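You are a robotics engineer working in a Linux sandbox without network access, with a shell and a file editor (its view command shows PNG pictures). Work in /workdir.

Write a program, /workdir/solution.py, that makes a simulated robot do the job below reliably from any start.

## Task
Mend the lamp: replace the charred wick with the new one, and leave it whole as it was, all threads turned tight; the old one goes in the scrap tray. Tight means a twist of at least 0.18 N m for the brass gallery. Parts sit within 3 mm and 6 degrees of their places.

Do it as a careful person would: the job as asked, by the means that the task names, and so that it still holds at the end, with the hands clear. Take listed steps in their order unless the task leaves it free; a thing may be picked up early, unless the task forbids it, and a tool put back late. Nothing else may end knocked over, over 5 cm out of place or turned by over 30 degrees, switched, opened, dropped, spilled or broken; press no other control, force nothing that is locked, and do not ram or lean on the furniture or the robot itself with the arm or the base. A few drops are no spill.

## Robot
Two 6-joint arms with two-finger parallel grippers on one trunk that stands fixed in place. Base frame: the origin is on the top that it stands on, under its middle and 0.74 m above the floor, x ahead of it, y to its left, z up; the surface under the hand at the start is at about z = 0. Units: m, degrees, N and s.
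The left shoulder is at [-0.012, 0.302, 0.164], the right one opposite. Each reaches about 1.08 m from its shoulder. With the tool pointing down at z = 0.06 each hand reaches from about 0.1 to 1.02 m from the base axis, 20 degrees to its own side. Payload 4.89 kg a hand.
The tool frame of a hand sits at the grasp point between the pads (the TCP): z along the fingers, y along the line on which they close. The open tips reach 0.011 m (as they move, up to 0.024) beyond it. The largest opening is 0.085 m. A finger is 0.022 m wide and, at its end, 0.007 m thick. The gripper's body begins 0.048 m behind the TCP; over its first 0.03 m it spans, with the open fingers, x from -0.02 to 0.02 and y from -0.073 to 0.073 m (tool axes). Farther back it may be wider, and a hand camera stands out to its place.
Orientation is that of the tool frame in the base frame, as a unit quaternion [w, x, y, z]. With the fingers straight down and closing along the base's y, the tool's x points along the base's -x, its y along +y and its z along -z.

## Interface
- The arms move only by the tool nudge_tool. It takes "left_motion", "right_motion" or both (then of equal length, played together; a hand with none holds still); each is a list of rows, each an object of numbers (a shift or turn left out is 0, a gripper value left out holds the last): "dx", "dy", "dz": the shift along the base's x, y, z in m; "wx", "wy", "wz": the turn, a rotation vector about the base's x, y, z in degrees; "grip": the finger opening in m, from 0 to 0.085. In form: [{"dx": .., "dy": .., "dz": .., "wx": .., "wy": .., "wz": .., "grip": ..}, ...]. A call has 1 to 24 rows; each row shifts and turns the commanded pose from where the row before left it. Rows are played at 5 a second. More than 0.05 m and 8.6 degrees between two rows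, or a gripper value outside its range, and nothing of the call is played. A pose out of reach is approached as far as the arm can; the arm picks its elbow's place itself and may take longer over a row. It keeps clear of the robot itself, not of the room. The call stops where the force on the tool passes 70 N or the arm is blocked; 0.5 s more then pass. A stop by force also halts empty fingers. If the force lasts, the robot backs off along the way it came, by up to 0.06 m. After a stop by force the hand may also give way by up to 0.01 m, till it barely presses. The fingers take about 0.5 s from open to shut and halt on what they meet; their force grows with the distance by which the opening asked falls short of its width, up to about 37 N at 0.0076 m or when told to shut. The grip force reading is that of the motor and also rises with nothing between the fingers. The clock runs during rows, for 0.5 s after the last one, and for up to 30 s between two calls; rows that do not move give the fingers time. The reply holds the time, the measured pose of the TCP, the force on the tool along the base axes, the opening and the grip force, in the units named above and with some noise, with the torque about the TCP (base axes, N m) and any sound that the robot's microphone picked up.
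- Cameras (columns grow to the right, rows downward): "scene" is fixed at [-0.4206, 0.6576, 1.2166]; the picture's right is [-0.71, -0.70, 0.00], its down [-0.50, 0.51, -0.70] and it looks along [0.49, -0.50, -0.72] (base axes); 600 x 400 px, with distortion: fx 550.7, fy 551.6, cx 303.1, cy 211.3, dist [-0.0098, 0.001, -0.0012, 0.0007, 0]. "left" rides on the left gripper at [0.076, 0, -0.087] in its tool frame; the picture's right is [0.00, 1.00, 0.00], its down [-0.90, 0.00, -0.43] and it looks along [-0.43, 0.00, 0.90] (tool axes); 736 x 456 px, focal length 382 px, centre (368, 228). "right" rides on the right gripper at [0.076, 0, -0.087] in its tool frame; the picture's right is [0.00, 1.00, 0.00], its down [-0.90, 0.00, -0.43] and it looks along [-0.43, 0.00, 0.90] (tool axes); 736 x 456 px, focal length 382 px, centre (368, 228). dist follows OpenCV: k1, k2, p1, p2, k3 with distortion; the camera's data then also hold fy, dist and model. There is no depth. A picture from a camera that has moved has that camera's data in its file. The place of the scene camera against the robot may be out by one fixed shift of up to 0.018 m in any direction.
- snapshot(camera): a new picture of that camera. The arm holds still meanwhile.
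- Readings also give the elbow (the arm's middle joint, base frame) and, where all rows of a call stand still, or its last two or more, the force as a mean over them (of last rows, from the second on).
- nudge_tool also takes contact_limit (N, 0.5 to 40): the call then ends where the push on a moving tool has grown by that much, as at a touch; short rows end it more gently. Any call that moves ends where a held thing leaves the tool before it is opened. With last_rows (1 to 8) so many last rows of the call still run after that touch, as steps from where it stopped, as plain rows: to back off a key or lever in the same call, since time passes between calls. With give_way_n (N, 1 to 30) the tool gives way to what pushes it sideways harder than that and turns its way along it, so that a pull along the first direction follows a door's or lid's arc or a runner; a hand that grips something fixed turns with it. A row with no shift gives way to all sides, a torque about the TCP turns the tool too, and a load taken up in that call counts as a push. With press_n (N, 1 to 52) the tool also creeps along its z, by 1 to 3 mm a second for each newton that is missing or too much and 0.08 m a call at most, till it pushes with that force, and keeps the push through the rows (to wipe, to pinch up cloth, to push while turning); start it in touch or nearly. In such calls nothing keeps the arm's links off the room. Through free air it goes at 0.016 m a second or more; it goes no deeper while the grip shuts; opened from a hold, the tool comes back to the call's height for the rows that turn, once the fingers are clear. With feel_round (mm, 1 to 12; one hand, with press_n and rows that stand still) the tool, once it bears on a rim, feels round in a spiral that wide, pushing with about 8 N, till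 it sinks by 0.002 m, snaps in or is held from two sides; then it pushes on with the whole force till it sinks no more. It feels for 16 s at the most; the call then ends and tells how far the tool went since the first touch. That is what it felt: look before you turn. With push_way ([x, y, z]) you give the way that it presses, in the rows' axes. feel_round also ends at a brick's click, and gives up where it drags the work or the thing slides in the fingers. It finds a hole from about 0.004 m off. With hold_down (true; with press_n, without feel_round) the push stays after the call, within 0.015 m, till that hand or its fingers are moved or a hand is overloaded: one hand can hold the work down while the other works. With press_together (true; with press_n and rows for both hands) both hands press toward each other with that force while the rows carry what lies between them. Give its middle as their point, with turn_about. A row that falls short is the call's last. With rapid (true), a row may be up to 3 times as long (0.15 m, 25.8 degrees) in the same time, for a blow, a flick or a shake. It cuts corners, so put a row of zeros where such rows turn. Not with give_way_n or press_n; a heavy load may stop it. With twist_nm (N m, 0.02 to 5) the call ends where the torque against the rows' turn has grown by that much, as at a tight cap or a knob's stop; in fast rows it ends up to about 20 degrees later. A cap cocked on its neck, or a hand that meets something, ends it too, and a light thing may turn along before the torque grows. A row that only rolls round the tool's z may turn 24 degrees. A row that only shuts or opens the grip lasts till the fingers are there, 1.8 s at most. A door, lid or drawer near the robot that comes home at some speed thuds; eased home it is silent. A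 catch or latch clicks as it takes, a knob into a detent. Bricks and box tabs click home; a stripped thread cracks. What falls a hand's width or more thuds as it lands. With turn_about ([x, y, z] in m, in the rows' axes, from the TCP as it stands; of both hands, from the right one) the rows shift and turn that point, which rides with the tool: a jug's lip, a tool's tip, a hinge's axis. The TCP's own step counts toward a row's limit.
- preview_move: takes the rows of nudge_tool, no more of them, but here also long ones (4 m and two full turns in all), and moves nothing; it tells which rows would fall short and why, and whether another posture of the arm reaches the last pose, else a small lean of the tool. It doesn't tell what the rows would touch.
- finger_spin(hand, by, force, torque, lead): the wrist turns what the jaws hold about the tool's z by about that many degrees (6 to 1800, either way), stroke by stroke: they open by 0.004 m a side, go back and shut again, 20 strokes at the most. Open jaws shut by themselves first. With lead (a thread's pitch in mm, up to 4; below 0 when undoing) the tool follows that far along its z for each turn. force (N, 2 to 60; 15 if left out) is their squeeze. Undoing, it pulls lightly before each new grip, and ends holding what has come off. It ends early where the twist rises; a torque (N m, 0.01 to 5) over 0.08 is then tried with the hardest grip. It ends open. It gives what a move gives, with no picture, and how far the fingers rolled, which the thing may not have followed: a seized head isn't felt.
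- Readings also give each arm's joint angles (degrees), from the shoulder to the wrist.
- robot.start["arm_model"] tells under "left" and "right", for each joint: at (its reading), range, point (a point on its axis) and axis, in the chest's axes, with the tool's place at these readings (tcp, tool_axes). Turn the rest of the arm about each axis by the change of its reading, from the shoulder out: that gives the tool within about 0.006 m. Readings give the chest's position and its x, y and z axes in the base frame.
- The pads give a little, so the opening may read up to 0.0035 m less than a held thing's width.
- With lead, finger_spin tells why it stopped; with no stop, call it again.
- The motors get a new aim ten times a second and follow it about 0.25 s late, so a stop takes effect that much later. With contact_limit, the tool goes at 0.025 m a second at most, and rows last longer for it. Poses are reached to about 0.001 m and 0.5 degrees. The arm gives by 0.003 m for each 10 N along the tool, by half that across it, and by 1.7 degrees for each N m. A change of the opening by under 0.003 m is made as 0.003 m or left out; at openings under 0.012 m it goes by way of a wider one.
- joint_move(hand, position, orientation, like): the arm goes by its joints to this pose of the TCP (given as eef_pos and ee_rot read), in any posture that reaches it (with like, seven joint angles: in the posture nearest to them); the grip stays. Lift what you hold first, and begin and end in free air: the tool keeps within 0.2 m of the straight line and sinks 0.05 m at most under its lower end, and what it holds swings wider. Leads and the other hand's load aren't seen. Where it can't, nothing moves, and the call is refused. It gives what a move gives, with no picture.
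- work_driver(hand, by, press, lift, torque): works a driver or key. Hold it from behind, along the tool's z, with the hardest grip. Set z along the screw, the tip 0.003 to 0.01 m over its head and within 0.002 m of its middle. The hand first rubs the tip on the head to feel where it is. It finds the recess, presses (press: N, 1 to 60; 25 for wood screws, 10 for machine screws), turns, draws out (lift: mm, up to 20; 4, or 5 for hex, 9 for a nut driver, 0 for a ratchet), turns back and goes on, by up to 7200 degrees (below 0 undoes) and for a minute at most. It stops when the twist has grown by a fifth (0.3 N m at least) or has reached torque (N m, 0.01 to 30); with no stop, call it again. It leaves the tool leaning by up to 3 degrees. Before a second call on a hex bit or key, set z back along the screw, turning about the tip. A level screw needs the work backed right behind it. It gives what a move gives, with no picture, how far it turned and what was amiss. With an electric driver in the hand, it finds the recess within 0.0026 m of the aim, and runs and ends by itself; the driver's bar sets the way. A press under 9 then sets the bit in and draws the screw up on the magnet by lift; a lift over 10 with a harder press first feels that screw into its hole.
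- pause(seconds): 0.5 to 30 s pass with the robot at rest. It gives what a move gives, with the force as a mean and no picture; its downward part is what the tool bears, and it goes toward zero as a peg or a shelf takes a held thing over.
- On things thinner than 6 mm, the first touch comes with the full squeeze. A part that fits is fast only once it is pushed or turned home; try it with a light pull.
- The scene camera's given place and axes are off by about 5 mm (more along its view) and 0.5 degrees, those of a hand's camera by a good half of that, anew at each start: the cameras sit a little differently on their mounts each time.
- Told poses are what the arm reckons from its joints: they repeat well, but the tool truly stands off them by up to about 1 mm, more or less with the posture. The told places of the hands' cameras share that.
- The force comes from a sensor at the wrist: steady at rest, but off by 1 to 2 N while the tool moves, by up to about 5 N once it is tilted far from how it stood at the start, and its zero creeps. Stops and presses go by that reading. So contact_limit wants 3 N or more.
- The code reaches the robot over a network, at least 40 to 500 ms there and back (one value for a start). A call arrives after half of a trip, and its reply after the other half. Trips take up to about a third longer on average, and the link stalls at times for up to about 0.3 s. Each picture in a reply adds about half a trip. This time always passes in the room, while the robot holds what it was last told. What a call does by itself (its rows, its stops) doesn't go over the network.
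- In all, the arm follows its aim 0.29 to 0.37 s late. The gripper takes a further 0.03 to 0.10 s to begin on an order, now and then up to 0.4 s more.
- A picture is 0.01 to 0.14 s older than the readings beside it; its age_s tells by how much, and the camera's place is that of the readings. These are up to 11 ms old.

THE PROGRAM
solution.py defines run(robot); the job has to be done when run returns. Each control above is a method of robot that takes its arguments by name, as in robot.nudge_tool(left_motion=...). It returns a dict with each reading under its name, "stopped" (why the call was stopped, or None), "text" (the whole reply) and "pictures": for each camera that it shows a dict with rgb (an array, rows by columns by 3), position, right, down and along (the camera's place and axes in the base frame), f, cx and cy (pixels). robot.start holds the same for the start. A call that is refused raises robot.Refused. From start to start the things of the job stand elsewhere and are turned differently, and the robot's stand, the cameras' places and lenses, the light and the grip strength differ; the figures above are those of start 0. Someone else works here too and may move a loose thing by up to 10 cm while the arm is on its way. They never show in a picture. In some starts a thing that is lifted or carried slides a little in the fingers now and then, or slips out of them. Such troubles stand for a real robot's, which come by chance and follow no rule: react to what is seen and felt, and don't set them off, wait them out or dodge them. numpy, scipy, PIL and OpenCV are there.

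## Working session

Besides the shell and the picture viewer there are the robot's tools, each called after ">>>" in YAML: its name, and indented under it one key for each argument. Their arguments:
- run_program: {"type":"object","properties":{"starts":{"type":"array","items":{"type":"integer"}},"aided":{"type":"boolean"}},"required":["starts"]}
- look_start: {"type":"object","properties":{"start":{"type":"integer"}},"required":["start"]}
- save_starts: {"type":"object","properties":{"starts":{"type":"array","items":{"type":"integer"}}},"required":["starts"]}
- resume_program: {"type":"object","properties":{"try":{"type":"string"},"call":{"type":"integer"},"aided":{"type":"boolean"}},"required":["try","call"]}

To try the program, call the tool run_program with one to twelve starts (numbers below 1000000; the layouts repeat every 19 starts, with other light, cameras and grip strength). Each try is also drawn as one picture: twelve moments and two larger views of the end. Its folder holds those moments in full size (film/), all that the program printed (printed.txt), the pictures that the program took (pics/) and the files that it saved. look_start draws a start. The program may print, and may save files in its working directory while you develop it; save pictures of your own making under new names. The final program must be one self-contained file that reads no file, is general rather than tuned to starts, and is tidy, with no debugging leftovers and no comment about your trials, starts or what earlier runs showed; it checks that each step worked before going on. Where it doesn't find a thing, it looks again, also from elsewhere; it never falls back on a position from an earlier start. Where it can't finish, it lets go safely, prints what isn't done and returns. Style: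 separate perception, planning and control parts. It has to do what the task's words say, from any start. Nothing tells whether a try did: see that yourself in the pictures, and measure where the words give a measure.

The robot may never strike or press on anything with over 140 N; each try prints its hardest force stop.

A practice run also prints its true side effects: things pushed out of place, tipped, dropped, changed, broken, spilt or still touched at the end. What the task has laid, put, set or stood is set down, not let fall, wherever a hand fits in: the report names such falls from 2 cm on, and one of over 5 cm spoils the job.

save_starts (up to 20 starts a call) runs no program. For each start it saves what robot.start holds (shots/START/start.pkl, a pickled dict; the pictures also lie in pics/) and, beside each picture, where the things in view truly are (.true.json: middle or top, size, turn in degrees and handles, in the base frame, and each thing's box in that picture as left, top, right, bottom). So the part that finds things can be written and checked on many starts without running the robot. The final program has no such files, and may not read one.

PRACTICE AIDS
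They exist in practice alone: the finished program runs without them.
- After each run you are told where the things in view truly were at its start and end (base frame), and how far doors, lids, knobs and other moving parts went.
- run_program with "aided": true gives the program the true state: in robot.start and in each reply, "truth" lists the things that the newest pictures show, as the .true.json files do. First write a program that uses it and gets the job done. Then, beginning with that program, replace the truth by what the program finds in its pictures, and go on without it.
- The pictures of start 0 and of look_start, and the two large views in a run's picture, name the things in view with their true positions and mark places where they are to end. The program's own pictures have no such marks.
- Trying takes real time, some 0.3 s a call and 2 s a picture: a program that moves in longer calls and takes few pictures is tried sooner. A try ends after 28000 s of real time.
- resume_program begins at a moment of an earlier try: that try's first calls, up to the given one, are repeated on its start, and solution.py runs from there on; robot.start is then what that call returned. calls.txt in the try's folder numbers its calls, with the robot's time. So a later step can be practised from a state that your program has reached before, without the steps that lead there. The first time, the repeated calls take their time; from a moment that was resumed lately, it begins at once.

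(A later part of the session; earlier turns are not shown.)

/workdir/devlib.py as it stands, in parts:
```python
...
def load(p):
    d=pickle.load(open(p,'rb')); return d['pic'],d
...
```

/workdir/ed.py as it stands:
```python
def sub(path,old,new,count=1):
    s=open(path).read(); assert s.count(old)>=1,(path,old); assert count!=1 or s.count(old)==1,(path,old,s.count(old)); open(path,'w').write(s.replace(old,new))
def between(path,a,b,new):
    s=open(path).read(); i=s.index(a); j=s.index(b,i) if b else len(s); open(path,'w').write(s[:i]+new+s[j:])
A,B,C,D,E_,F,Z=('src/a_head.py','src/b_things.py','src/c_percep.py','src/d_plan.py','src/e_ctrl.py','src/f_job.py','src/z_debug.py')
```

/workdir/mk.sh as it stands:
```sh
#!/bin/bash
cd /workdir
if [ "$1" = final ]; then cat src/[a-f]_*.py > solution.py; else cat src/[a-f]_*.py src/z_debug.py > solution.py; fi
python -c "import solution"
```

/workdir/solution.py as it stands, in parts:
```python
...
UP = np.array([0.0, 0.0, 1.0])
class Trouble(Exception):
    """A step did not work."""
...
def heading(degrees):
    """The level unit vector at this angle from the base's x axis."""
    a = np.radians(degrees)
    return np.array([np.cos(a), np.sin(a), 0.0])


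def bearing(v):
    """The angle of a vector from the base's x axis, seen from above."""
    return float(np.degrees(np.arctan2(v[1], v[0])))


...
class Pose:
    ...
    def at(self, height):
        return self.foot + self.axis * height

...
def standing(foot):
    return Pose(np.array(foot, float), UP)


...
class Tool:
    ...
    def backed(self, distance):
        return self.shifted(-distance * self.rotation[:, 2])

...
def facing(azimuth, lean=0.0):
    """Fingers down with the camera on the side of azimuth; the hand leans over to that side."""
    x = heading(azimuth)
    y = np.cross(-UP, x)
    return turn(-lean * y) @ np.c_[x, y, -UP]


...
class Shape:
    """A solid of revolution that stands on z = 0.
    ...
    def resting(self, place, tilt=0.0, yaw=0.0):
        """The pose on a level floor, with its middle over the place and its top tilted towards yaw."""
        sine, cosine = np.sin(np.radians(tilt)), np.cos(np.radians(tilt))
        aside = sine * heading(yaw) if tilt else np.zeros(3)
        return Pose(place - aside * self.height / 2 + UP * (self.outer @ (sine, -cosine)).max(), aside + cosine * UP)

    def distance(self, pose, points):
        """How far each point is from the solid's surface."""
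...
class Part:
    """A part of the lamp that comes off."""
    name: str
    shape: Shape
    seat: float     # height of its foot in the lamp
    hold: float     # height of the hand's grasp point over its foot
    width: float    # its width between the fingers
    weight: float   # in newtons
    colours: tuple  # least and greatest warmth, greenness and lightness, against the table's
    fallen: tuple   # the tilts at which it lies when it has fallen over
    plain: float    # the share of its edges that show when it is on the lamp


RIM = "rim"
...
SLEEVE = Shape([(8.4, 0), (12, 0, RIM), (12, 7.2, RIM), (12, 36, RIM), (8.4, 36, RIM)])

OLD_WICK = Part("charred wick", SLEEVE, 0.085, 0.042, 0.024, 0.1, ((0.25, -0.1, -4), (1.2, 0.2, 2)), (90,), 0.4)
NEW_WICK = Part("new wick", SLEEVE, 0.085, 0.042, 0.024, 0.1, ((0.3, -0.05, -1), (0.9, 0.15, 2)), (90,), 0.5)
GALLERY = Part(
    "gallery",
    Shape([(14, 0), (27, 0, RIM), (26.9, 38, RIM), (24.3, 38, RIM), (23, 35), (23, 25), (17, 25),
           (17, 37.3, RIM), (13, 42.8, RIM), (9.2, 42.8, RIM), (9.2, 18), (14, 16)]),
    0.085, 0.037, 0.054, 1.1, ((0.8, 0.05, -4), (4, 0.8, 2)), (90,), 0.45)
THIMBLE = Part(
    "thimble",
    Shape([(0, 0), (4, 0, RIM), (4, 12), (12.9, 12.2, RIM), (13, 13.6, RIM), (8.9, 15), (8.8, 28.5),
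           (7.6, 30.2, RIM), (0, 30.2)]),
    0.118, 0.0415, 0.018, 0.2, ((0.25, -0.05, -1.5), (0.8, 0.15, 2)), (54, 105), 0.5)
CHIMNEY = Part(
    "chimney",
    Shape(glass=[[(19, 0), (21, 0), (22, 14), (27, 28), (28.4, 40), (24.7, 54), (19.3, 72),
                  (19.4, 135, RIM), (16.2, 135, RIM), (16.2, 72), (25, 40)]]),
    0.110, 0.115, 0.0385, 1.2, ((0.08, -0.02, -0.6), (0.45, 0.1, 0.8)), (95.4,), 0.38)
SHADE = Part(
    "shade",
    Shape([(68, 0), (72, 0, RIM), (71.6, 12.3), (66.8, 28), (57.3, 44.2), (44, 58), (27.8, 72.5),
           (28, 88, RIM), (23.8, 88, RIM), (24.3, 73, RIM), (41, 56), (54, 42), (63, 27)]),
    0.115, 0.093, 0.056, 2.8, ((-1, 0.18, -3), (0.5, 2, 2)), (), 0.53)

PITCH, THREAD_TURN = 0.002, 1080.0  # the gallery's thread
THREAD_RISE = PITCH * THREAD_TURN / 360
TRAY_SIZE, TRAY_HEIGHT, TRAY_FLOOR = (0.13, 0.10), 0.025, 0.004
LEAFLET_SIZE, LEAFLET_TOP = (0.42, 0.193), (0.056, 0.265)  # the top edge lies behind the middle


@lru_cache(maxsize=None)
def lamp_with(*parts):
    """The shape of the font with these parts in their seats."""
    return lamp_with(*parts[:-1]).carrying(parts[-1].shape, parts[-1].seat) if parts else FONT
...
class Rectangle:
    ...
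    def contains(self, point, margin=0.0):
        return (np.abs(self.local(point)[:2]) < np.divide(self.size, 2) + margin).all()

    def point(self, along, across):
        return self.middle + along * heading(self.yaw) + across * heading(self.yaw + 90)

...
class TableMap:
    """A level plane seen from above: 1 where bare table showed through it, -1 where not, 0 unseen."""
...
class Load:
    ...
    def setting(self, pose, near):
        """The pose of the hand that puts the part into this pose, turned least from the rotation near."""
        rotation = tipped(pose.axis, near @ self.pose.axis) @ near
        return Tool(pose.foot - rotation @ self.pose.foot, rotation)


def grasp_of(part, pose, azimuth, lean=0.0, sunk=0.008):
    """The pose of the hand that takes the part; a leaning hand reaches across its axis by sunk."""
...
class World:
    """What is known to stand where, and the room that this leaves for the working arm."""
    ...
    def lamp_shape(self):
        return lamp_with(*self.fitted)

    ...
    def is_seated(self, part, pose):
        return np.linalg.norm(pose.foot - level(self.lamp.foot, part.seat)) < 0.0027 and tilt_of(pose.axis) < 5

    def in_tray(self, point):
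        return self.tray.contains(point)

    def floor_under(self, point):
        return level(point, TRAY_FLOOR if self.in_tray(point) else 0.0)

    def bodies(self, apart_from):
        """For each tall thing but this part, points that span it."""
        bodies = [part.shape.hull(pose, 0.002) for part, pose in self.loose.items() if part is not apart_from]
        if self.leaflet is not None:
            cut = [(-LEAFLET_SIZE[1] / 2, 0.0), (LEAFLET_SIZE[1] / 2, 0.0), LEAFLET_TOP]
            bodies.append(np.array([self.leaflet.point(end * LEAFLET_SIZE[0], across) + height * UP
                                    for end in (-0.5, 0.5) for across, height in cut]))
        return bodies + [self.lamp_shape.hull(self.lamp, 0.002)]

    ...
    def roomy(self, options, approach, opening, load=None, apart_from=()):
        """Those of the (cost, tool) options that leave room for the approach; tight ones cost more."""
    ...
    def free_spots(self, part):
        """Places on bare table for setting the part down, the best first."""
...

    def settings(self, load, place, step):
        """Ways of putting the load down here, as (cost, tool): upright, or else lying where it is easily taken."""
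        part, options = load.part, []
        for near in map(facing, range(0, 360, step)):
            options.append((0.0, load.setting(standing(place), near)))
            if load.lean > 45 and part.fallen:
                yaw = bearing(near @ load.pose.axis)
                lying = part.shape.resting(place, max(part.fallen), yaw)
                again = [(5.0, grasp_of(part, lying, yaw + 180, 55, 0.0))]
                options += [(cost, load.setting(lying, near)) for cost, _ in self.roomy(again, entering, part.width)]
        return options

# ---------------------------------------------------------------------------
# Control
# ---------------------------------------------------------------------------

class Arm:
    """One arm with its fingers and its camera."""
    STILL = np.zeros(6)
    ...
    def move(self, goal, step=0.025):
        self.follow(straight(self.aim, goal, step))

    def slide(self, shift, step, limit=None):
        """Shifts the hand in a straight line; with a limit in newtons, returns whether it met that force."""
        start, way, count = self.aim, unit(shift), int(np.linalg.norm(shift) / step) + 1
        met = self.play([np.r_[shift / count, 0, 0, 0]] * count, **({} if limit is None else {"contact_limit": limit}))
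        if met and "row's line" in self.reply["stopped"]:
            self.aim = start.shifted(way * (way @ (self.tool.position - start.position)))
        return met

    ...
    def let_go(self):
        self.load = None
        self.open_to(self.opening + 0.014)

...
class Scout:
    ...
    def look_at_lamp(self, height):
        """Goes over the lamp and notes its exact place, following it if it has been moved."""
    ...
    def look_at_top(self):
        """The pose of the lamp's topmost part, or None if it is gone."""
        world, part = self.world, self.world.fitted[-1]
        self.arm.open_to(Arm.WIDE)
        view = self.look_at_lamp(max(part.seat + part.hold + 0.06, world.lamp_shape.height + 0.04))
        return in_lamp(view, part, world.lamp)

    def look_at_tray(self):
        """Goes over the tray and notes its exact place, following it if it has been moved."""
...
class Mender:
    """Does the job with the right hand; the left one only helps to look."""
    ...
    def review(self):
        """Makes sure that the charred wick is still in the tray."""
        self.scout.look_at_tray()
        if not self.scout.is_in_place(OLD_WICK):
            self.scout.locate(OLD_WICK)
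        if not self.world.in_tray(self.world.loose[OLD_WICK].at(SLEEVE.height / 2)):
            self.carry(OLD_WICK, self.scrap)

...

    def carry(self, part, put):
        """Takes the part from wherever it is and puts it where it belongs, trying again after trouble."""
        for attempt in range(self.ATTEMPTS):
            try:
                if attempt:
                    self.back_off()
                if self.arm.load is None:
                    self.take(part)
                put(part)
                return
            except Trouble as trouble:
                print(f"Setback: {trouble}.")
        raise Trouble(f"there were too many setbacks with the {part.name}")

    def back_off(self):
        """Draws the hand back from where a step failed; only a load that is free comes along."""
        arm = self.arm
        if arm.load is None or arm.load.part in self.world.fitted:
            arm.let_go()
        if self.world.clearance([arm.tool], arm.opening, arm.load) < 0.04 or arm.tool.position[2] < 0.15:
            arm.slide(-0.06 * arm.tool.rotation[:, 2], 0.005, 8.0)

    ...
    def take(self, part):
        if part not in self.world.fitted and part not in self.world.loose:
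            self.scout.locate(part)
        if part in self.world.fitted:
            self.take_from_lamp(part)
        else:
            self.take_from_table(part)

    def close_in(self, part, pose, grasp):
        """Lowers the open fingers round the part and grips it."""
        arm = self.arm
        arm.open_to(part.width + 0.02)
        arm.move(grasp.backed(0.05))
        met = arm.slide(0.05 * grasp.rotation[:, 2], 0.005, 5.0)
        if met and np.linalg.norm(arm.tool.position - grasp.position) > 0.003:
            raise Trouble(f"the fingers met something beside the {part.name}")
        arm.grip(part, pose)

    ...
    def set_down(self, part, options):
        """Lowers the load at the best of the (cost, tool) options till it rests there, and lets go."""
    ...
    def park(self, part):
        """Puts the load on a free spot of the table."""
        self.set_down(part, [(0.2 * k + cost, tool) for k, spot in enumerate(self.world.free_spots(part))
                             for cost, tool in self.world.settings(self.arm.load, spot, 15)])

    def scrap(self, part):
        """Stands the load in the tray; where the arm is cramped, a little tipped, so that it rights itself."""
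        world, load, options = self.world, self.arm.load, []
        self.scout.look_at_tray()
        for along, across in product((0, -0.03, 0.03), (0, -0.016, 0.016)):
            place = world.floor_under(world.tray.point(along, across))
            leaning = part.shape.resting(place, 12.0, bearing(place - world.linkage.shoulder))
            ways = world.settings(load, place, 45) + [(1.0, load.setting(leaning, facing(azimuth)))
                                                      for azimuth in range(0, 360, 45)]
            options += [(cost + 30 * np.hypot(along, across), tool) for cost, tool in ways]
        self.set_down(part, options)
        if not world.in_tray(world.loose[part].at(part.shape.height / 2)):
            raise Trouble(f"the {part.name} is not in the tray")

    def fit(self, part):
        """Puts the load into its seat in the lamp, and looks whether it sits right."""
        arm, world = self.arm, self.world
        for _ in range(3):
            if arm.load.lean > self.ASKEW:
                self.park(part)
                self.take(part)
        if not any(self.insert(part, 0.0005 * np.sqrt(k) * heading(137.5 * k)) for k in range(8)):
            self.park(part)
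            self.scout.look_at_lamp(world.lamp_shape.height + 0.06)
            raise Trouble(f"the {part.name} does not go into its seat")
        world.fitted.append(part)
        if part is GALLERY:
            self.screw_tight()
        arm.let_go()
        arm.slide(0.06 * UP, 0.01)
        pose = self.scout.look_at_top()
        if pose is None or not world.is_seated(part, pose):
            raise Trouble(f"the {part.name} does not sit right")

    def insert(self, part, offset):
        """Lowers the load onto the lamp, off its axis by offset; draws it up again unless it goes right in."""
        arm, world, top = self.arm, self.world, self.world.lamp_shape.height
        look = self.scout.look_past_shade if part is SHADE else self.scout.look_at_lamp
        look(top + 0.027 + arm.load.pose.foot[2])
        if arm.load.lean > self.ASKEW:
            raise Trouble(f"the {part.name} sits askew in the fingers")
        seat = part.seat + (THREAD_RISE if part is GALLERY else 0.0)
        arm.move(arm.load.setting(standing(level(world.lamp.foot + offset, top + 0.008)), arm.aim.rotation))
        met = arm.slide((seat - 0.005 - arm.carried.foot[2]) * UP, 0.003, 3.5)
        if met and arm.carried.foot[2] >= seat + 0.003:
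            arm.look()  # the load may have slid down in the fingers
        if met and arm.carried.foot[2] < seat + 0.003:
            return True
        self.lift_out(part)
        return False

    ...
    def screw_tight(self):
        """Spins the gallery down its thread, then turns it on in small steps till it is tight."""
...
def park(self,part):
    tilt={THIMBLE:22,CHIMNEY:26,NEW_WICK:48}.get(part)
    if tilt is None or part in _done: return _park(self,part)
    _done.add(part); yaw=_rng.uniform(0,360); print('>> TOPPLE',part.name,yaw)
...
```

```bash
cd /workdir; python - <<'EOF'
import pickle
s,l=pickle.load(open('runs/025_start106/log.pkl','rb'))
print(s['arm_model']['right']['range'], s['arm_model']['right']['at'])
EOF
cat > /tmp/e.py <<'EOF'
from ed import *
between(D,'    def settings(self, load, place, step):',None,'''    def settings(self, load, place, step):
        """Ways of putting the load down here, as (cost, tool).

        Upright is best. A cramped arm leaves it a little tipped, so that it rights itself, and
        a part that is held crosswise may be laid down where it is easier to take.
        """
        part, options = load.part, []
        for near in map(facing, range(0, 360, step)):
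            yaw = bearing(near @ load.pose.axis) if load.lean > 10 else bearing(place - self.linkage.shoulder)
            options.append((0.0, load.setting(standing(place), near)))
            if part.steady:
                options.append((2.0, load.setting(part.shape.resting(place, part.steady, yaw), near)))
            if load.lean > 45 and part.fallen:
                lying = part.shape.resting(place, part.fallen[0], yaw)
                again = [(6.0, grasp_of(part, lying, yaw + 180, part.fallen[0] - 35, 0.0))]
                options += [(cost, load.setting(lying, near)) for cost, _ in self.roomy(again, entering, part.width)]
        return options
''')
sub(B,'''    fallen: tuple   # the tilts at which it lies when it has fallen over
''','''    steady: float   # a tilt from which it safely rights itself
    fallen: tuple   # the tilts at which it lies when it has fallen over
''')
between(B,'OLD_WICK = Part(','PITCH, THREAD_TURN','''OLD_WICK = Part(
    "charred wick", SLEEVE, seat=0.085, hold=0.042, width=0.024, weight=0.1,
    colours=((0.25, -0.1, -4), (1.2, 0.2, 2)), steady=12, fallen=(90,), plain=0.4)
NEW_WICK = Part(
    "new wick", SLEEVE, seat=0.085, hold=0.042, width=0.024, weight=0.1,
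    colours=((0.3, -0.05, -1), (0.9, 0.15, 2)), steady=12, fallen=(90,), plain=0.5)
GALLERY = Part(
    "gallery",
    Shape([(14, 0), (27, 0, RIM), (26.9, 38, RIM), (24.3, 38, RIM), (23, 35), (23, 25), (17, 25),
           (17, 37.3, RIM), (13, 42.8, RIM), (9.2, 42.8, RIM), (9.2, 18), (14, 16)]),
    seat=0.085, hold=0.037, width=0.054, weight=1.1,
    colours=((0.8, 0.05, -4), (4, 0.8, 2)), steady=12, fallen=(90,), plain=0.45)
THIMBLE = Part(
    "thimble",
    Shape([(0, 0), (4, 0, RIM), (4, 12), (12.9, 12.2, RIM), (13, 13.6, RIM), (8.9, 15), (8.8, 28.5),
           (7.6, 30.2, RIM), (0, 30.2)]),
    seat=0.118, hold=0.0415, width=0.018, weight=0.2,
    colours=((0.25, -0.05, -1.5), (0.8, 0.15, 2)), steady=0, fallen=(54, 105), plain=0.5)
CHIMNEY = Part(
    "chimney",
    Shape(glass=[[(19, 0), (21, 0), (22, 14), (27, 28), (28.4, 40), (24.7, 54), (19.3, 72),
                  (19.4, 135, RIM), (16.2, 135, RIM), (16.2, 72), (25, 40)]]),
    seat=0.110, hold=0.115, width=0.0385, weight=1.2,
    colours=((0.08, -0.02, -0.6), (0.45, 0.1, 0.8)), steady=0, fallen=(95.4,), plain=0.38)
SHADE = Part(
    "shade",
    Shape([(68, 0), (72, 0, RIM), (71.6, 12.3), (66.8, 28), (57.3, 44.2), (44, 58), (27.8, 72.5),
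           (28, 88, RIM), (23.8, 88, RIM), (24.3, 73, RIM), (41, 56), (54, 42), (63, 27)]),
    seat=0.115, hold=0.093, width=0.056, weight=2.8,
    colours=((-1, 0.18, -3), (0.5, 2, 2)), steady=0, fallen=(), plain=0.53)

''')
between(F,'    def scrap(self, part):','    def insert(','''    def scrap(self, part):
        """Puts the load into the tray, near its middle."""
        world = self.world
        self.scout.look_at_tray()
        self.set_down(part, [(cost + 30 * np.hypot(*spot), tool) for spot in product((0, -0.03, 0.03), (0, -0.016, 0.016))
                             for cost, tool in world.settings(self.arm.load, world.floor_under(world.tray.point(*spot)), 45)])
        if not world.tray.contains(world.loose[part].at(part.shape.height / 2)):
            raise Trouble(f"the {part.name} is not in the tray")

    def straighten(self, part):
        """Sets the load down and takes it anew till it sits straight in the fingers."""
        for _ in range(4):
            if self.arm.load.lean > self.ASKEW:
                self.park(part)
                self.take(part)

    def fit(self, part):
        """Puts the load into its seat in the lamp, and looks whether it sits right."""
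        arm, world = self.arm, self.world
        self.straighten(part)
        if not any(self.insert(part, 0.0005 * np.sqrt(k) * heading(137.5 * k)) for k in range(8)):
            self.park(part)
            self.scout.look_at_lamp(world.lamp_shape.height + 0.06)
            raise Trouble(f"the {part.name} does not go into its seat")
        world.fitted.append(part)
        if part is GALLERY:
            self.screw_tight()
        arm.let_go()
        arm.slide(0.06 * UP, 0.01)
        pose = self.scout.look_at_top()
        if pose is None or not world.is_seated(part, pose):
            raise Trouble(f"the {part.name} does not sit right")

''')
sub(D,'''    def in_tray(self, point):
        return self.tray.contains(point)

''','')
sub(D,'self.in_tray(point)','self.tray.contains(point)')
sub(F,'world.in_tray(','world.tray.contains(',0)
EOF
python /tmp/e.py; grep -n "in_tray" src/*; cat > topple.py <<'EOF'

_rng=np.random.default_rng()
def topple(self,part):
    self.straighten(part)
    tilt={THIMBLE:22,CHIMNEY:26,NEW_WICK:48,GALLERY:66}.get(part)
    yaw=_rng.uniform(0,360); print('>> TOPPLE',part.name,yaw)
    self.set_down(part,[(0.2*k+abs(d)/30,self.arm.load.setting(part.shape.resting(spot,tilt,yaw+d),facing(yaw+d+s))) for k,spot in enumerate(self.world.free_spots(part)) for d in range(-180,180,30) for s in (0,180)])
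def upright_park(self,part):
    self.straighten(part); self.park(part)
Mender.topple=topple; Mender.upright_park=upright_park
_init=Mender.__init__
def init(self,r):
    _init(self,r); S=lambda p,f:(p.name,p,f)
    self.steps=[S(NEW_WICK,self.topple),S(NEW_WICK,self.upright_park),S(SHADE,self.park),S(CHIMNEY,self.topple),S(CHIMNEY,self.upright_park),S(THIMBLE,self.topple),S(THIMBLE,self.fit),S(CHIMNEY,self.topple),S(CHIMNEY,self.fit)]
Mender.__init__=init
Mender.review=lambda self:None
EOF
./mk.sh; cat topple.py >> solution.py; python -c "import solution"
```

```text
[[-170.0, 170.0], [-95.0, 112.0], [0.0, 0.0], [2.0, 164.0], [-66.0, 273.0], [-170.0, 170.0], [-175.0, 175.0]] [0.08, 3.22, 0.0, 80.7, 83.93, 89.98, 0.1]
```

>>> run_program:
  starts: [93,106]
  aided: true

```text
start 93: the program ran to its end; ended at 636 s after 414 calls; force stops 0; side effects: none; picture: runs/026_start93/film.png
truly, at the start (base frame, m): glass chimney middle [0.15, 0.1, 0.178], turned -90.0 degrees; green shade middle [0.15, 0.1, 0.159], turned -90.0 degrees; scrap tray top [0.085, -0.183, 0.004], turned -84.0 degrees; leaflet middle [0.397, 0.399, 0.133], turned -81.0 degrees; oil lamp font middle [0.15, 0.1, 0.065], turned -90.0 degrees
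truly, at the end (base frame, m): new wick middle [0.325, -0.075, 0.018], turned -3.0 degrees; perforated thimble middle [0.149, 0.1, 0.133], turned 36.0 degrees; glass chimney middle [0.15, 0.1, 0.178], turned 66.0 degrees; green shade middle [0.356, -0.27, 0.044], turned 144.0 degrees; brass gallery middle [0.15, 0.1, 0.107], turned -90.0 degrees; scrap tray top [0.085, -0.183, 0.004], turned -84.0 degrees
F [1.4, 0.2, 0.4] Tz 0.0 op 0.0528 0.1  
   #406 t=628 n=7 d=[ 0.  0. 60.  0.] -> [149.1  99.9 285.4] F [0.7, 0.9, -0.7] Tz 0.01 op 0.0528 0.0  
   #407 t=629 n=1 d=[0 0 0 0] 0.085-> [149.1  99.9 285.3] F [0.8, 0.7, -0.8] Tz 0.01 op 0.0848 0.0  
   #408 preview every row is in reach
  chose [149.25 100.06 285.  ] roll 60 lean 0
   #409 preview every row is in reach
   #410 t=630 n=2 d=[-0.2   0.   -0.3   0.07] -> [149.1  99.9 285.3] F [0.6, 0.7, -0.9] Tz 0.01 op 0.0848 0.0  
  lamp True [149.42 100.11   0.  ] [0.7, 0.2, 0.2]
  top chimney (array([-0.29,  0.26,  0.37]), '0.2')
   #412 preview every row is in reach
  chose [ 338.51 -225.18  420.  ] roll 60 lean 0
   #413 preview every row is in reach
   #414 t=636 n=18 d=[ 189.3  -325.2   134.9   -53.74] -> [ 338.6 -224.7  420. ] F [0.7, 0.6, -0.9] Tz 0.0 op 0.0848 0.0  
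The lamp is mended, and the charred wick is in the scrap tray.
mount [ 0.56 -0.81  4.78  0.04 -0.24 -0.12] cpu 48
                                                                                                                                                                                                                                                                                                                                                                                                                                                                                                                                                                                                                                                                                                                                                                                                                                                                                                                                                                                                                                                                                                                                                                                                                                                                                                                                                                                                                                                                                                                                                            
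EVENTS 16 TROUBLES ['stuck thimble', 'stuck thimble']

start 106: the program ran to its end; ended at 711 s after 436 calls; force stops 0; side effects: none; picture: runs/026_start106/film.png
truly, at the start (base frame, m): new wick middle [0.243, 0.173, 0.018], turned 95.0 degrees; glass chimney middle [0.15, 0.0, 0.178], turned -90.0 degrees; green shade middle [0.15, 0.0, 0.159], turned -90.0 degrees; scrap tray top [0.087, -0.211, 0.004], turned -125.0 degrees; leaflet middle [0.457, 0.213, 0.133], turned -102.0 degrees
truly, at the end (base frame, m): new wick middle [0.22, 0.239, 0.018], turned 26.0 degrees; perforated thimble middle [0.15, 0.001, 0.133], turned 109.0 degrees; glass chimney middle [0.151, 0.0, 0.178], turned 172.0 degrees; green shade middle [0.37, -0.21, 0.044], turned 165.0 degrees; brass gallery middle [0.15, 0.0, 0.107], turned -90.0 degrees; scrap tray top [0.087, -0.211, 0.004], turned -125.0 degrees
50.4   0.8 225.8] F [0.7, -0.2, 0.1] Tz 0.01 op 0.0515 0.0  
   #428 t=702 n=7 d=[ 0.  0. 60.  0.] -> [149.9   0.4 286.1] F [0.7, -0.4, -0.7] Tz 0.0 op 0.0515 0.0  
   #429 t=703 n=1 d=[0 0 0 0] 0.085-> [149.9   0.4 285.9] F [0.9, -0.3, -0.9] Tz 0.0 op 0.085 0.0  
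   #430 preview every row is in reach
  chose [150.56  -0.02 285.  ] roll 60 lean 0
   #431 preview every row is in reach
   #432 t=705 n=2 d=[ 0.3  -0.3  -0.8  -0.06] -> [150.8  -0.2 284.8] F [0.7, 0.0, -0.8] Tz 0.0 op 0.085 0.0  
  lamp True [150.17   0.29   0.  ] [0.74, 0.3, 0.29]
  top chimney (array([ 0.46, -0.07,  0.04]), '0.2')
   #434 preview every row is in reach
  chose [ 338.61 -224.98  420.  ] roll 60 lean 0
   #435 preview every row is in reach
   #436 t=710 n=16 d=[ 188.  -225.   135.   -47.9] -> [ 338.1 -225.   420. ] F [0.0, -0.1, -0.2] Tz -0.01 op 0.085 0.1  
The lamp is mended, and the charred wick is in the scrap tray.
mount [-0.33  1.91 -2.47 -0.05  0.02  0.07] cpu 55
                                                                                                                                                                                                                                                                                                                                                                                                                                                                                                                                                                                                                                                                                                                                                                                                                                                                                                                                                                                                                                                                                                                                                                                                                                                                                                                                                                                                                                                                                                                                                            
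EVENTS 18 TROUBLES ['stuck thimble']
```

```bash
cd /workdir; for s in 93 106; do echo == $s; grep -v '^   #' runs/026_start$s/printed.txt | cut -c1-150 | grep -v '^ *$' | sed -n '12,$p' | grep -v 'lamp True\|^  top\|SLIDE\|inplace.*True\|roll 60 lean 0' | tr '\n' '|' | sed 's/|>> TOPPLE/\n>> TOPPLE/g; s/  */ /g'; echo; done
```

```text
== 93
>> TOPPLE new wick 204.51341297143284| chose [338.96 -82.32 37.21] roll -14 lean 48| held [-1.17 -0.07 43.97] [-0.07 0.05] q 0.87|EVENT #55 t=103 MOVE new wick [0.354, -0.076, 0.021] -> [0.344, -0.085, 0.012] tilt 90 yaw -23.0->-62.0 tcp [ 0.34 -0.08 0.04]| inplace new wick False [367.17 -69.45 8.92] [-0.68 -0.31 0.67] [0.17, 0.17, 0.13]|>> locate new wick| found new wick True (array([359.81, -76.03, 11.69]), array([-0.88, -0.47, 0. ]))|>> take new wick| chose [325.49 -94.31 28.56] roll -6 lean 35|>> park new wick| chose [337.06 -62.94 39.16] roll 7 lean 55| held [-21.83 0.02 36.75] [46.62 0.09] q 0.88|>> take new wick| chose [325.23 -74.84 41.95] roll -5 lean 0|>> park new wick| chose [325.24 -74.86 42.11] roll -5 lean 0| held [-0.17 -0.01 42.3 ] [ 0.18 -0.14] q 0.85|>> take shade|>> park shade| chose [ 355.29 -270. 92.8 ] roll -3 lean 0| held [ 0.05 -0.05 93.38] [ 0.24 -0.12] q 0.71|>> take chimney
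>> TOPPLE chimney 232.27205512389614| chose [447.15 -1.61 112.26] roll 23 lean 26| held [ 0.1 0.21 114.7 ] [ 0.03 -0.22] q 0.53|EVENT #145 t=245 MOVE glass chimney [0.46, 0.015, 0.07] -> [0.424, -0.059, 0.027] tilt 96 yaw -166.0->143.0 tcp [ 0.45 -0. 0.11]| inplace chimney False [478.11 38.4 0. ] [0. 0. 1.] [0.07, 0.06, 0.03]|>> locate chimney| found chimney False False|>> search find | chose [430.9 -21.7 200. ] roll 147 lean 0| found chimney True (array([460.74, -2.83, 31.57]), array([-0.54, -0.83, -0.12]))|>> take chimney| chose [400. -95.61 31.63] roll -139 lean 32|>> park chimney| chose [463.69 1.24 109.86] roll 96 lean 66| held [93.79 0.11 57.96] [-52.04 0.06] q 0.48|>> take chimney| chose [460.24 13.68 115.26] roll -4 lean 0|>> park chimney| chose [460.04 15.02 114.98] roll -4 lean 0| held [ -0.33 -0.21 114.98] [0.04 0.11] q 0.51|>> take thimble
>> TOPPLE thimble 13.09890327585487| chose [ 229.9 -102.7 40.08] roll -21 lean 22| held [-0.5 0.11 43.46] [0.11 0. ] q 0.64|EVENT #219 t=363 MOVE perforated thimble [0.221, -0.105, 0.015] -> [0.243, -0.1, 0.012] tilt 106 yaw 155.0->79.0 tcp [ 0.23 -0.1 0.04]| inplace thimble False [ 214.49 -106.28 0. ] [0. 0. 1.] [0.04, 0.03, 0.03]|>> locate thimble| found thimble True (array([ 228.17, -103.51, 16.06]), array([ 0.94, 0.2 , -0.28]))|>> take thimble| chose [260.72 -96.55 29.64] roll -20 lean 21|>> fit thimble|>> park thimble| chose [ 444.37 -492.66 37.86] roll -61 lean 31| held [26.35 0.16 24.71] [-57.09 -0.05] q 0.47|>> take thimble| chose [ 448.43 -511.08 34.49] roll -33 lean 29|>> park thimble| chose [ 226.09 -106.63 42.93] roll 138 lean 24| held [12.1 0.29 41.76] [-23.63 0.34] q 0.52|>> take thimble| chose [ 218.97 -105.21 41.47] roll 4 lean 0| held [ 0.58 -0.03 40.55] [-0.16 -0.09] q 0.48| held [ 0.56 -0.01 41.22] [-0.21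 -0.06] q 0.55| INSERT thimble False 32.2| held [ 0.63 -0.05 41. ] [-0.16 -0.16] q 0.43| held [ 0.62 -0.01 41. ] [-0.19 -0.1 ] q 0.54| INSERT thimble False 32.3| held [ 0.64 -0.04 40.7 ] [-0.18 -0.17] q 0.46| INSERT thimble True 0.8|>> take chimney| chose [460.03 14.72 114.87] roll -4 lean 0
>> TOPPLE chimney 296.42875277419665| chose [469.28 -3.67 112.87] roll -85 lean 26| held [ -0.1 -0.12 115.26] [-0.14 0.11] q 0.47|EVENT #335 t=519 MOVE glass chimney [0.46, 0.015, 0.071] -> [0.494, -0.052, 0.027] tilt 96 yaw -36.0->40.0 tcp [ 0.47 -0. 0.11]| inplace chimney False [446.83 41.5 0. ] [0. 0. 1.] [0.03, 0.03, 0.01]|>> locate chimney| found chimney True (array([464.49, 8.36, 33.57]), array([ 0.44, -0.89, -0.11]))|>> take chimney| chose [508.76 -81.73 37.12] roll -86 lean 1|>> fit chimney|>> park chimney| chose [468.57 -16.97 39.79] roll -106 lean 1| held [100.13 -0.23 6.79] [-56.97 -0.03] q 0.53|EVENT #359 t=552 MOVE glass chimney [0.46, 0.016, 0.028] -> [0.465, 0.016, 0.027] tilt 96 yaw 25.0->35.0 tcp [ 0.47 -0.02 0.04]|>> take chimney| chose [475.55 -27.2 34.32] roll 88 lean 31|>> park chimney| chose [450.23 24.77 110.2 ] roll 78 lean 65| held [-94.28 0.38 59.41] [52.01 -0.2 ] q 0.56|>> take chimney| chose [459.17 15.42 114.85] roll -4 lean 0| held [ -0.25 -0.01 114.64] [0.07 0.08] q 0.48| INSERT chimney True 0.7|The lamp is mended, and the charred wick is in the scrap tray.|mount [ 0.56 -0.81 4.78 0.04 -0.24 -0.12] cpu 48|EVENTS 16 TROUBLES ['stuck thimble', 'stuck thimble']|
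== 106
>> TOPPLE new wick 267.7046454439936| chose [ 339.28 -258.01 36.94] roll -59 lean 48| held [ 0.48 0.3 42.37] [-0.17 0.08] q 0.82|EVENT #54 t=109 MOVE new wick [0.339, -0.24, 0.021] -> [0.342, -0.252, 0.012] tilt 90 yaw -10.0->1.0 tcp [ 0.34 -0.26 0.04]| inplace new wick False [ 340.54 -226.63 8.92] [-0.03 -0.74 0.67] [0.42, 0.28, 0.25]|>> locate new wick| found new wick True (array([ 342.03, -234.05, 11.33]), array([ 0.03, -1. , 0. ]))|>> take new wick| chose [ 343.15 -275.15 27.45] roll -56 lean 45|>> park new wick| chose [ 340. -224.26 41.46] roll -126 lean 45| held [18.12 0.12 40.71] [-40.67 0.38] q 0.69|>> take new wick| chose [ 340.04 -238.71 41.55] roll 6 lean 0|>> park new wick| chose [220.16 240.27 42.1 ] roll -5 lean 0| held [ 0.26 0.09 42.56] [ 0.12 -0.05] q 0.88|>> take shade|>> park shade| chose [ 369.99 -210. 93. ] roll 2 lean 0| held [-0.2 -0.15 92.91] [ 0.31 -0.01] q 0.79|>> take chimney
>> TOPPLE chimney 168.59588487884506| chose [ 424.44 -460.85 112.94] roll 24 lean 26| held [ 0.56 0.13 115.92] [-0.31 -0.12] q 0.63|EVENT #147 t=270 MOVE glass chimney [0.445, -0.465, 0.071] -> [0.358, -0.453, 0.027] tilt 96 yaw 137.0->71.0 tcp [ 0.42 -0.46 0.11]| inplace chimney False [ 474.01 -470.85 0. ] [0. 0. 1.] [0.14, 0.14, 0.11]|>> locate chimney| found chimney False False|>> search find | chose [ 398. -455.1 200. ] roll -106 lean 0| found chimney True (array([ 425.23, -463.55, 32.31]), array([-0.98, 0.16, -0.1 ]))|>> take chimney| chose [ 326.15 -447.76 37.01] roll 27 lean 1|>> park chimney| chose [ 418.93 -434.67 99.39] roll -29 lean 96| held [-99.84 0.31 5.48] [57.02 -0.19] q 0.70|>> take chimney| chose [ 415.07 -421.19 115.02] roll 7 lean 0|>> park chimney| chose [ 414.14 -419.77 115.41] roll 7 lean 0| held [ -0.75 0.07 115.7 ] [-0.2 -0.01] q 0.56|>> take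 thimble
>> TOPPLE thimble 26.66642624038978| chose [ 348.69 -595.63 39.5 ] roll 67 lean 22| held [-0.45 0.02 42.1 ] [-0.35 -0.03] q 0.76|EVENT #220 t=394 MOVE perforated thimble [0.34, -0.599, 0.015] -> [0.361, -0.592, 0.012] tilt 106 yaw 175.0->79.0 tcp [ 0.35 -0.6 0.04]| inplace thimble False [ 334.95 -602.54 0. ] [0. 0. 1.] [0.21, 0.13, 0.13]|>> locate thimble| found thimble True (array([ 348.09, -598.55, 15.97]), array([ 0.86, 0.43, -0.27]))|>> take thimble| chose [ 377.68 -583.61 29.89] roll 63 lean 21|>> fit thimble|>> park thimble| chose [ 342.95 -600. 38.12] roll -139 lean 32| held [26.24 0.08 24.75] [-57.14 0.27] q 0.68|>> take thimble| chose [ 332.77 -598.42 36.95] roll 55 lean 1|>> park thimble| chose [ 346.58 -611.4 38.54] roll -2 lean 55| held [-24.42 0.19 33.61] [46.78 0.38] q 0.76|>> take thimble| chose [ 339.49 -599.47 41.53] roll -3 lean 0| held [-0.14 0.14 42.78] [0.01 0.11] q 0.65| held [-0.1 -0.02 42.13] [ 0.01 -0.18] q 0.61| INSERT thimble False 32.8| held [-0.1 -0.02 42.41] [ 0.04 -0.22] q 0.73| INSERT thimble True -0.5|>> take chimney| chose [ 414.3 -419.93 114.86] roll 7 lean 0
>> TOPPLE chimney 198.0185889937635| chose [ 395.26 -426.42 112.72] roll 62 lean 26| held [ 0.08 0. 115.14] [ 0.07 -0.09] q 0.62|EVENT #332 t=561 MOVE glass chimney [0.414, -0.42, 0.07] -> [0.324, -0.429, 0.027] tilt 96 yaw 104.0->100.0 tcp [ 0.4 -0.43 0.11]| inplace chimney False [ 443.14 -410.85 0. ] [0. 0. 1.] [0.16, 0.15, 0.15]|>> locate chimney| found chimney False False|>> search find | chose [ 369.5 -433.7 200. ] roll -107 lean 0| found chimney True (array([ 390.63, -414.94, 32.59]), array([-0.97, -0.2 , -0.1 ]))|>> take chimney| chose [ 296.5 -434.55 37.16] roll 42 lean 9|>> fit chimney|>> park chimney| chose [ 390.06 -434.4 35.41] roll 51 lean 8| held [-96.18 -0.22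 -8.14] [55.42 0.11] q 0.73|EVENT #365 t=618 MOVE glass chimney [0.415, -0.42, 0.027] -> [0.413, -0.417, 0.027] tilt 96 yaw 118.0->118.0 tcp [ 0.39 -0.43 0.04]|>> take chimney| chose [ 381.02 -436.15 37.82] roll 66 lean 10|>> park chimney| chose [ 419.35 -436.25 102.88] roll -29 lean 86| held [-100.53 -0.14 23.81] [57.17 0.09] q 0.59|>> take chimney| chose [ 415.35 -420.06 115.04] roll 7 lean 0| held [ 0.23 -0.11 116.06] [0.07 0.02] q 0.55| INSERT chimney True -0.3|The lamp is mended, and the charred wick is in the scrap tray.|mount [-0.33 1.91 -2.47 -0.05 0.02 0.07] cpu 55|EVENTS 18 TROUBLES ['stuck thimble']|
```

```bash
cd /workdir; cat > t13.py <<'EOF'
import glob,re,numpy as np
def nums(s): return np.array([float(x) for x in re.findall(r'-?\d+\.?\d*',s)])
n=0
for f in sorted(glob.glob('runs/0*/printed.txt')):
    L=open(f).read().split('\n'); ev=[l for l in L if l.startswith('EVENT ')]
    if not any(l.startswith('EVENTS') for l in L): continue
    n+=1; cur=''
    for l in L:
        if l.startswith('>>'): cur=l
        m=re.match(r'EVENT (#\d+) t=(\d+) MOVE (.*?) (\[.*?\]) -> (\[.*?\]) (.*)',l)
        if m:
            a,b=nums(m[4]),nums(m[5])
            if np.linalg.norm((a-b)[:2])>0.015 and 'TOPPLE' not in cur: print(f[5:-12],cur,l[6:])
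        m=re.match(r'TROUBLE .*slipped',l)
        if m: print(f[5:-12],cur,l)
print(n)
EOF
python t13.py | cut -c1-220
```

```text
019_start62 >> take gallery TROUBLE the gallery slipped out of the fingers
019_start69 >> take gallery TROUBLE the gallery slipped out of the fingers
021_start67 >> take thimble #243 t=449 MOVE perforated thimble [0.249, 0.166, 0.015] -> [0.206, 0.092, 0.016] tilt 63 yaw -89.0->-68.0 tcp [0.25 0.17 0.09]
021_start67 >> take thimble #244 t=452 MOVE perforated thimble [0.206, 0.092, 0.016] -> [0.198, 0.078, 0.012] tilt 106 yaw -68.0->-4.0 tcp [0.25 0.17 0.04]
025_start106 >> take new wick #209 t=388 MOVE green shade [0.4, -0.45, 0.044] -> [0.457, -0.412, 0.044] tilt 0 yaw 120.0->119.0 tcp [ 0.35 -0.31  0.08]
39
```

```bash
cd /workdir; grep -n -B14 -A3 'EVENT #243' runs/021_start67/printed.txt | cut -c1-200;  grep -n -B12 -A3 'EVENT #209' runs/025_start106/printed.txt | cut -c1-200; ls runs/025_start106/pics | wc -l
```

```text
266-  chose [150.21  -0.57 182.  ] roll 60 lean 0 rest [0.42 0.5  0.5 ]
267-   #233 t=438 n=9 d=[  0.1   -0.1    1.2  -25.98] -> [149.8  -1.2 176.2] F [0.1, -0.1, 0.0] Tz 0.0 op 0.0848 0.2  
268-   #234 t=439 n=2 d=[0.4  0.6  5.8  0.07] -> [151.1  -0.2 182.1] F [0.3, -0.1, 0.0] Tz -0.03 op 0.0848 0.0  
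269-  lamp True [149.7   -1.12  -0.37] [0.85, 0.27]
270-  top gallery (array([-0.06,  0.11, -0.21]), '0.2')
271->> take thimble
272-   #236 preview every row is in reach
273-  chose [249.99 164.96  41.53] roll 61 lean 0 rest [0.42 0.5  0.5 ]
274-   #237 t=442 n=1 d=[0 0 0 0] 0.038-> [151.1  -0.2 182. ] F [0.2, -0.2, -0.1] Tz -0.03 op 0.0376 0.0  
275-   #238 t=444 n=10 d=[ 99.6  165.5    9.5    0.36] -> [250.2 165.  191.7] F [0.2, -0.6, 0.4] Tz -0.01 op 0.0376 0.0  
276-  inplace thimble True [249.72 164.82   0.03] [0. 0. 1.] [0.81]
277-   #240 t=446 n=5 d=[ -0.3   -0.2  -90.    -0.02] -> [250.2 165.2 101.8] F [0.2, 0.2, 1.1] Tz -0.02 op 0.0376 0.0  
278-  inplace thimble True [250.12 164.91   0.06] [0. 0. 1.] [0.77, 0.34, 0.26]
279-   #242 t=448 n=1 d=[0 0 0 0] 0.038-> [250.3 165.3 102. ] F [0.3, 0.1, 1.1] Tz -0.02 op 0.0376 0.0  
280:EVENT #243 t=449 MOVE perforated thimble [0.249, 0.166, 0.015] -> [0.206, 0.092, 0.016] tilt 63 yaw -89.0->-68.0 tcp [0.25 0.17 0.09]
281-   #243 t=449 n=2 d=[  0.3    0.   -10.    -0.02] -> [250.3 165.2  92.3] F [-0.4, 0.0, 1.0] Tz -0.02 op 0.0376 0.0  
282-EVENT #244 t=452 MOVE perforated thimble [0.206, 0.092, 0.016] -> [0.198, 0.078, 0.012] tilt 106 yaw -68.0->-4.0 tcp [0.25 0.17 0.04]
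283-   #244 t=452 n=11 d=[  0.   0. -50.   0.] {'contact_limit': 5.0}-> [250.2 165.3  41.9] F [-0.3, -0.1, 0.9] Tz -0.01 op 0.0376 0.0  
234-EVENT #200 t=372 MOVE charred wick [0.09, -0.21, 0.024] -> [0.089, -0.214, 0.022] tilt 0 yaw -73.0->-75.0 tcp [ 0.09 -0.2   0.05]
235-   #200 t=372 n=1 d=[0 0 0 0] 0.0382-> [  91.  -204.6   47. ] F [0.4, 0.0, 0.8] Tz 0.02 op 0.0378 0.0  
236-   #201 t=375 n=7 d=[ 2.  12.2 58.7  0. ] -> [  93.2 -193.1  105.7] F [1.1, -0.3, 0.3] Tz -0.04 op 0.0378 0.1  
237-  inplace charred wick True [  89.64 -213.84    3.86] [0. 0. 1.] [0.92, 0.33, 0.32]
238->> take new wick
239-   #203 preview every row is in reach
240-  chose [ 346.31 -272.47   29.96] roll -60 lean 35
241-   #204 t=377 n=1 d=[0 0 0 0] 0.044-> [  93.3 -192.9  105.7] F [0.9, -0.4, 0.4] Tz -0.03 op 0.0441 0.0  
242-   #205 preview every row is in reach
243-   #206 t=383 n=24 d=[ 196.6   -69.7    86.   -152.47] -> [ 289.7 -262.5  191.9] F [-1.8, 0.1, -0.6] Tz -0.1 op 0.0441 0.0  
244-   #207 t=386 n=13 d=[ 65.5  -95.2  -38.8  -57.65] -> [ 354.7 -357.4  153.2] F [-0.8, -0.5, -1.7] Tz -0.11 op 0.0441 0.1  
245-  inplace new wick True [ 342.08 -233.91   11.06] [ 0.11 -0.99  0.  ] [0.78, 0.45, 0.35]
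246:EVENT #209 t=388 MOVE green shade [0.4, -0.45, 0.044] -> [0.457, -0.412, 0.044] tilt 0 yaw 120.0->119.0 tcp [ 0.35 -0.31  0.08]
247-   #209 t=388 n=5 d=[ -5.    51.   -74.3    0.33] -> [ 350.4 -306.3   78.5] F [-0.9, -0.5, -2.2] Tz -0.11 op 0.0441 0.0  
248-  inplace new wick True [ 342.39 -234.12   11.23] [ 0.1  -0.99  0.01] [0.68, 0.51, 0.4]
249-   #211 t=390 n=1 d=[0 0 0 0] 0.044-> [ 350.3 -306.4   78.5] F [-1.0, -0.4, -1.9] Tz -0.12 op 0.0441 0.1  
326
```

```bash
cd /workdir; cat > /tmp/e.py <<'EOF'
from ed import *
between(F,'    def carry(self, part, put):','    def back_off(','''    def carry(self, part, put, make_room=True):
        """Takes the part from wherever it is and puts it where it belongs, trying again after trouble."""
        for attempt in range(self.ATTEMPTS):
            try:
                if attempt:
                    self.back_off()
                if self.arm.load is None:
                    self.take(part)
                put(part)
                return
            except Trouble as trouble:
                print(f"Setback: {trouble}.")
                if make_room and isinstance(trouble, Blocked) and part in self.world.loose:
                    for neighbour in self.world.neighbours(part)[:1]:
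                        self.carry(neighbour, self.park, make_room=False)
        raise Trouble(f"there were too many setbacks with the {part.name}")

''')
sub(F,'''        arm.move(grasp.backed(0.05))
        met = arm.slide(0.05 * grasp.rotation[:, 2], 0.005, 5.0)
''','''        way = max(0.05, (grasp.position - arm.aim.position) @ grasp.rotation[:, 2])
        arm.move(grasp.backed(way))
        met = arm.slide(way * grasp.rotation[:, 2], 0.005, 5.0)
''')
sub(D,'''    def bodies(self, apart_from):''','''    def neighbours(self, part):
        """The parked parts that stand close to this loose one, the nearest first."""
        middle = self.loose[part].at(part.shape.height / 2)[None]
        gaps = {other: other.shape.distance(pose, middle)[0] for other, pose in self.loose.items()}
        return [other for other in sorted(gaps, key=gaps.get) if other not in (part, OLD_WICK) and gaps[other] < 0.12]

    def bodies(self, apart_from):''')
EOF
python /tmp/e.py; cat > topple2.py <<'EOF'

_rng=np.random.default_rng(); _st=World.settings
def settings(self,load,place,step):
    if load.part is OLD_WICK and self.tray.contains(place):
        yaw=_rng.uniform(0,360)
        return [(abs(d)/30,load.setting(SLEEVE.resting(place,48,yaw+d),facing(yaw+d+s))) for d in range(-180,180,30) for s in (0,180)]
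    return _st(self,load,place,step)
World.settings=settings
def crowd(self,part):
    w=self.world; c=w.loose[NEW_WICK].foot
    spots=[c+0.094*heading(a) for a in range(0,360,20)]
    ok=[p for p in spots if w.gaps(np.r_[p+0.02*UP,0.075][None],(NEW_WICK,))[0]>0.005 and p[0]>0.15]
    print('>> CROWD',len(ok))
    bare=TableMap.still_bare; TableMap.still_bare=lambda *a:True
    try: self.set_down(part,[(0,t) for p in ok for _,t in _st(w,self.arm.load,p,30)])
    except Blocked: self.park(part)
    TableMap.still_bare=bare
Mender.crowd=crowd
_init=Mender.__init__
def init(self,r):
    _init(self,r); self.steps[0]=('x',SHADE,self.crowd)
Mender.__init__=init
EOF
./mk.sh; cat topple2.py >> solution.py; python -c "import solution"
```

```text
(no output)
```

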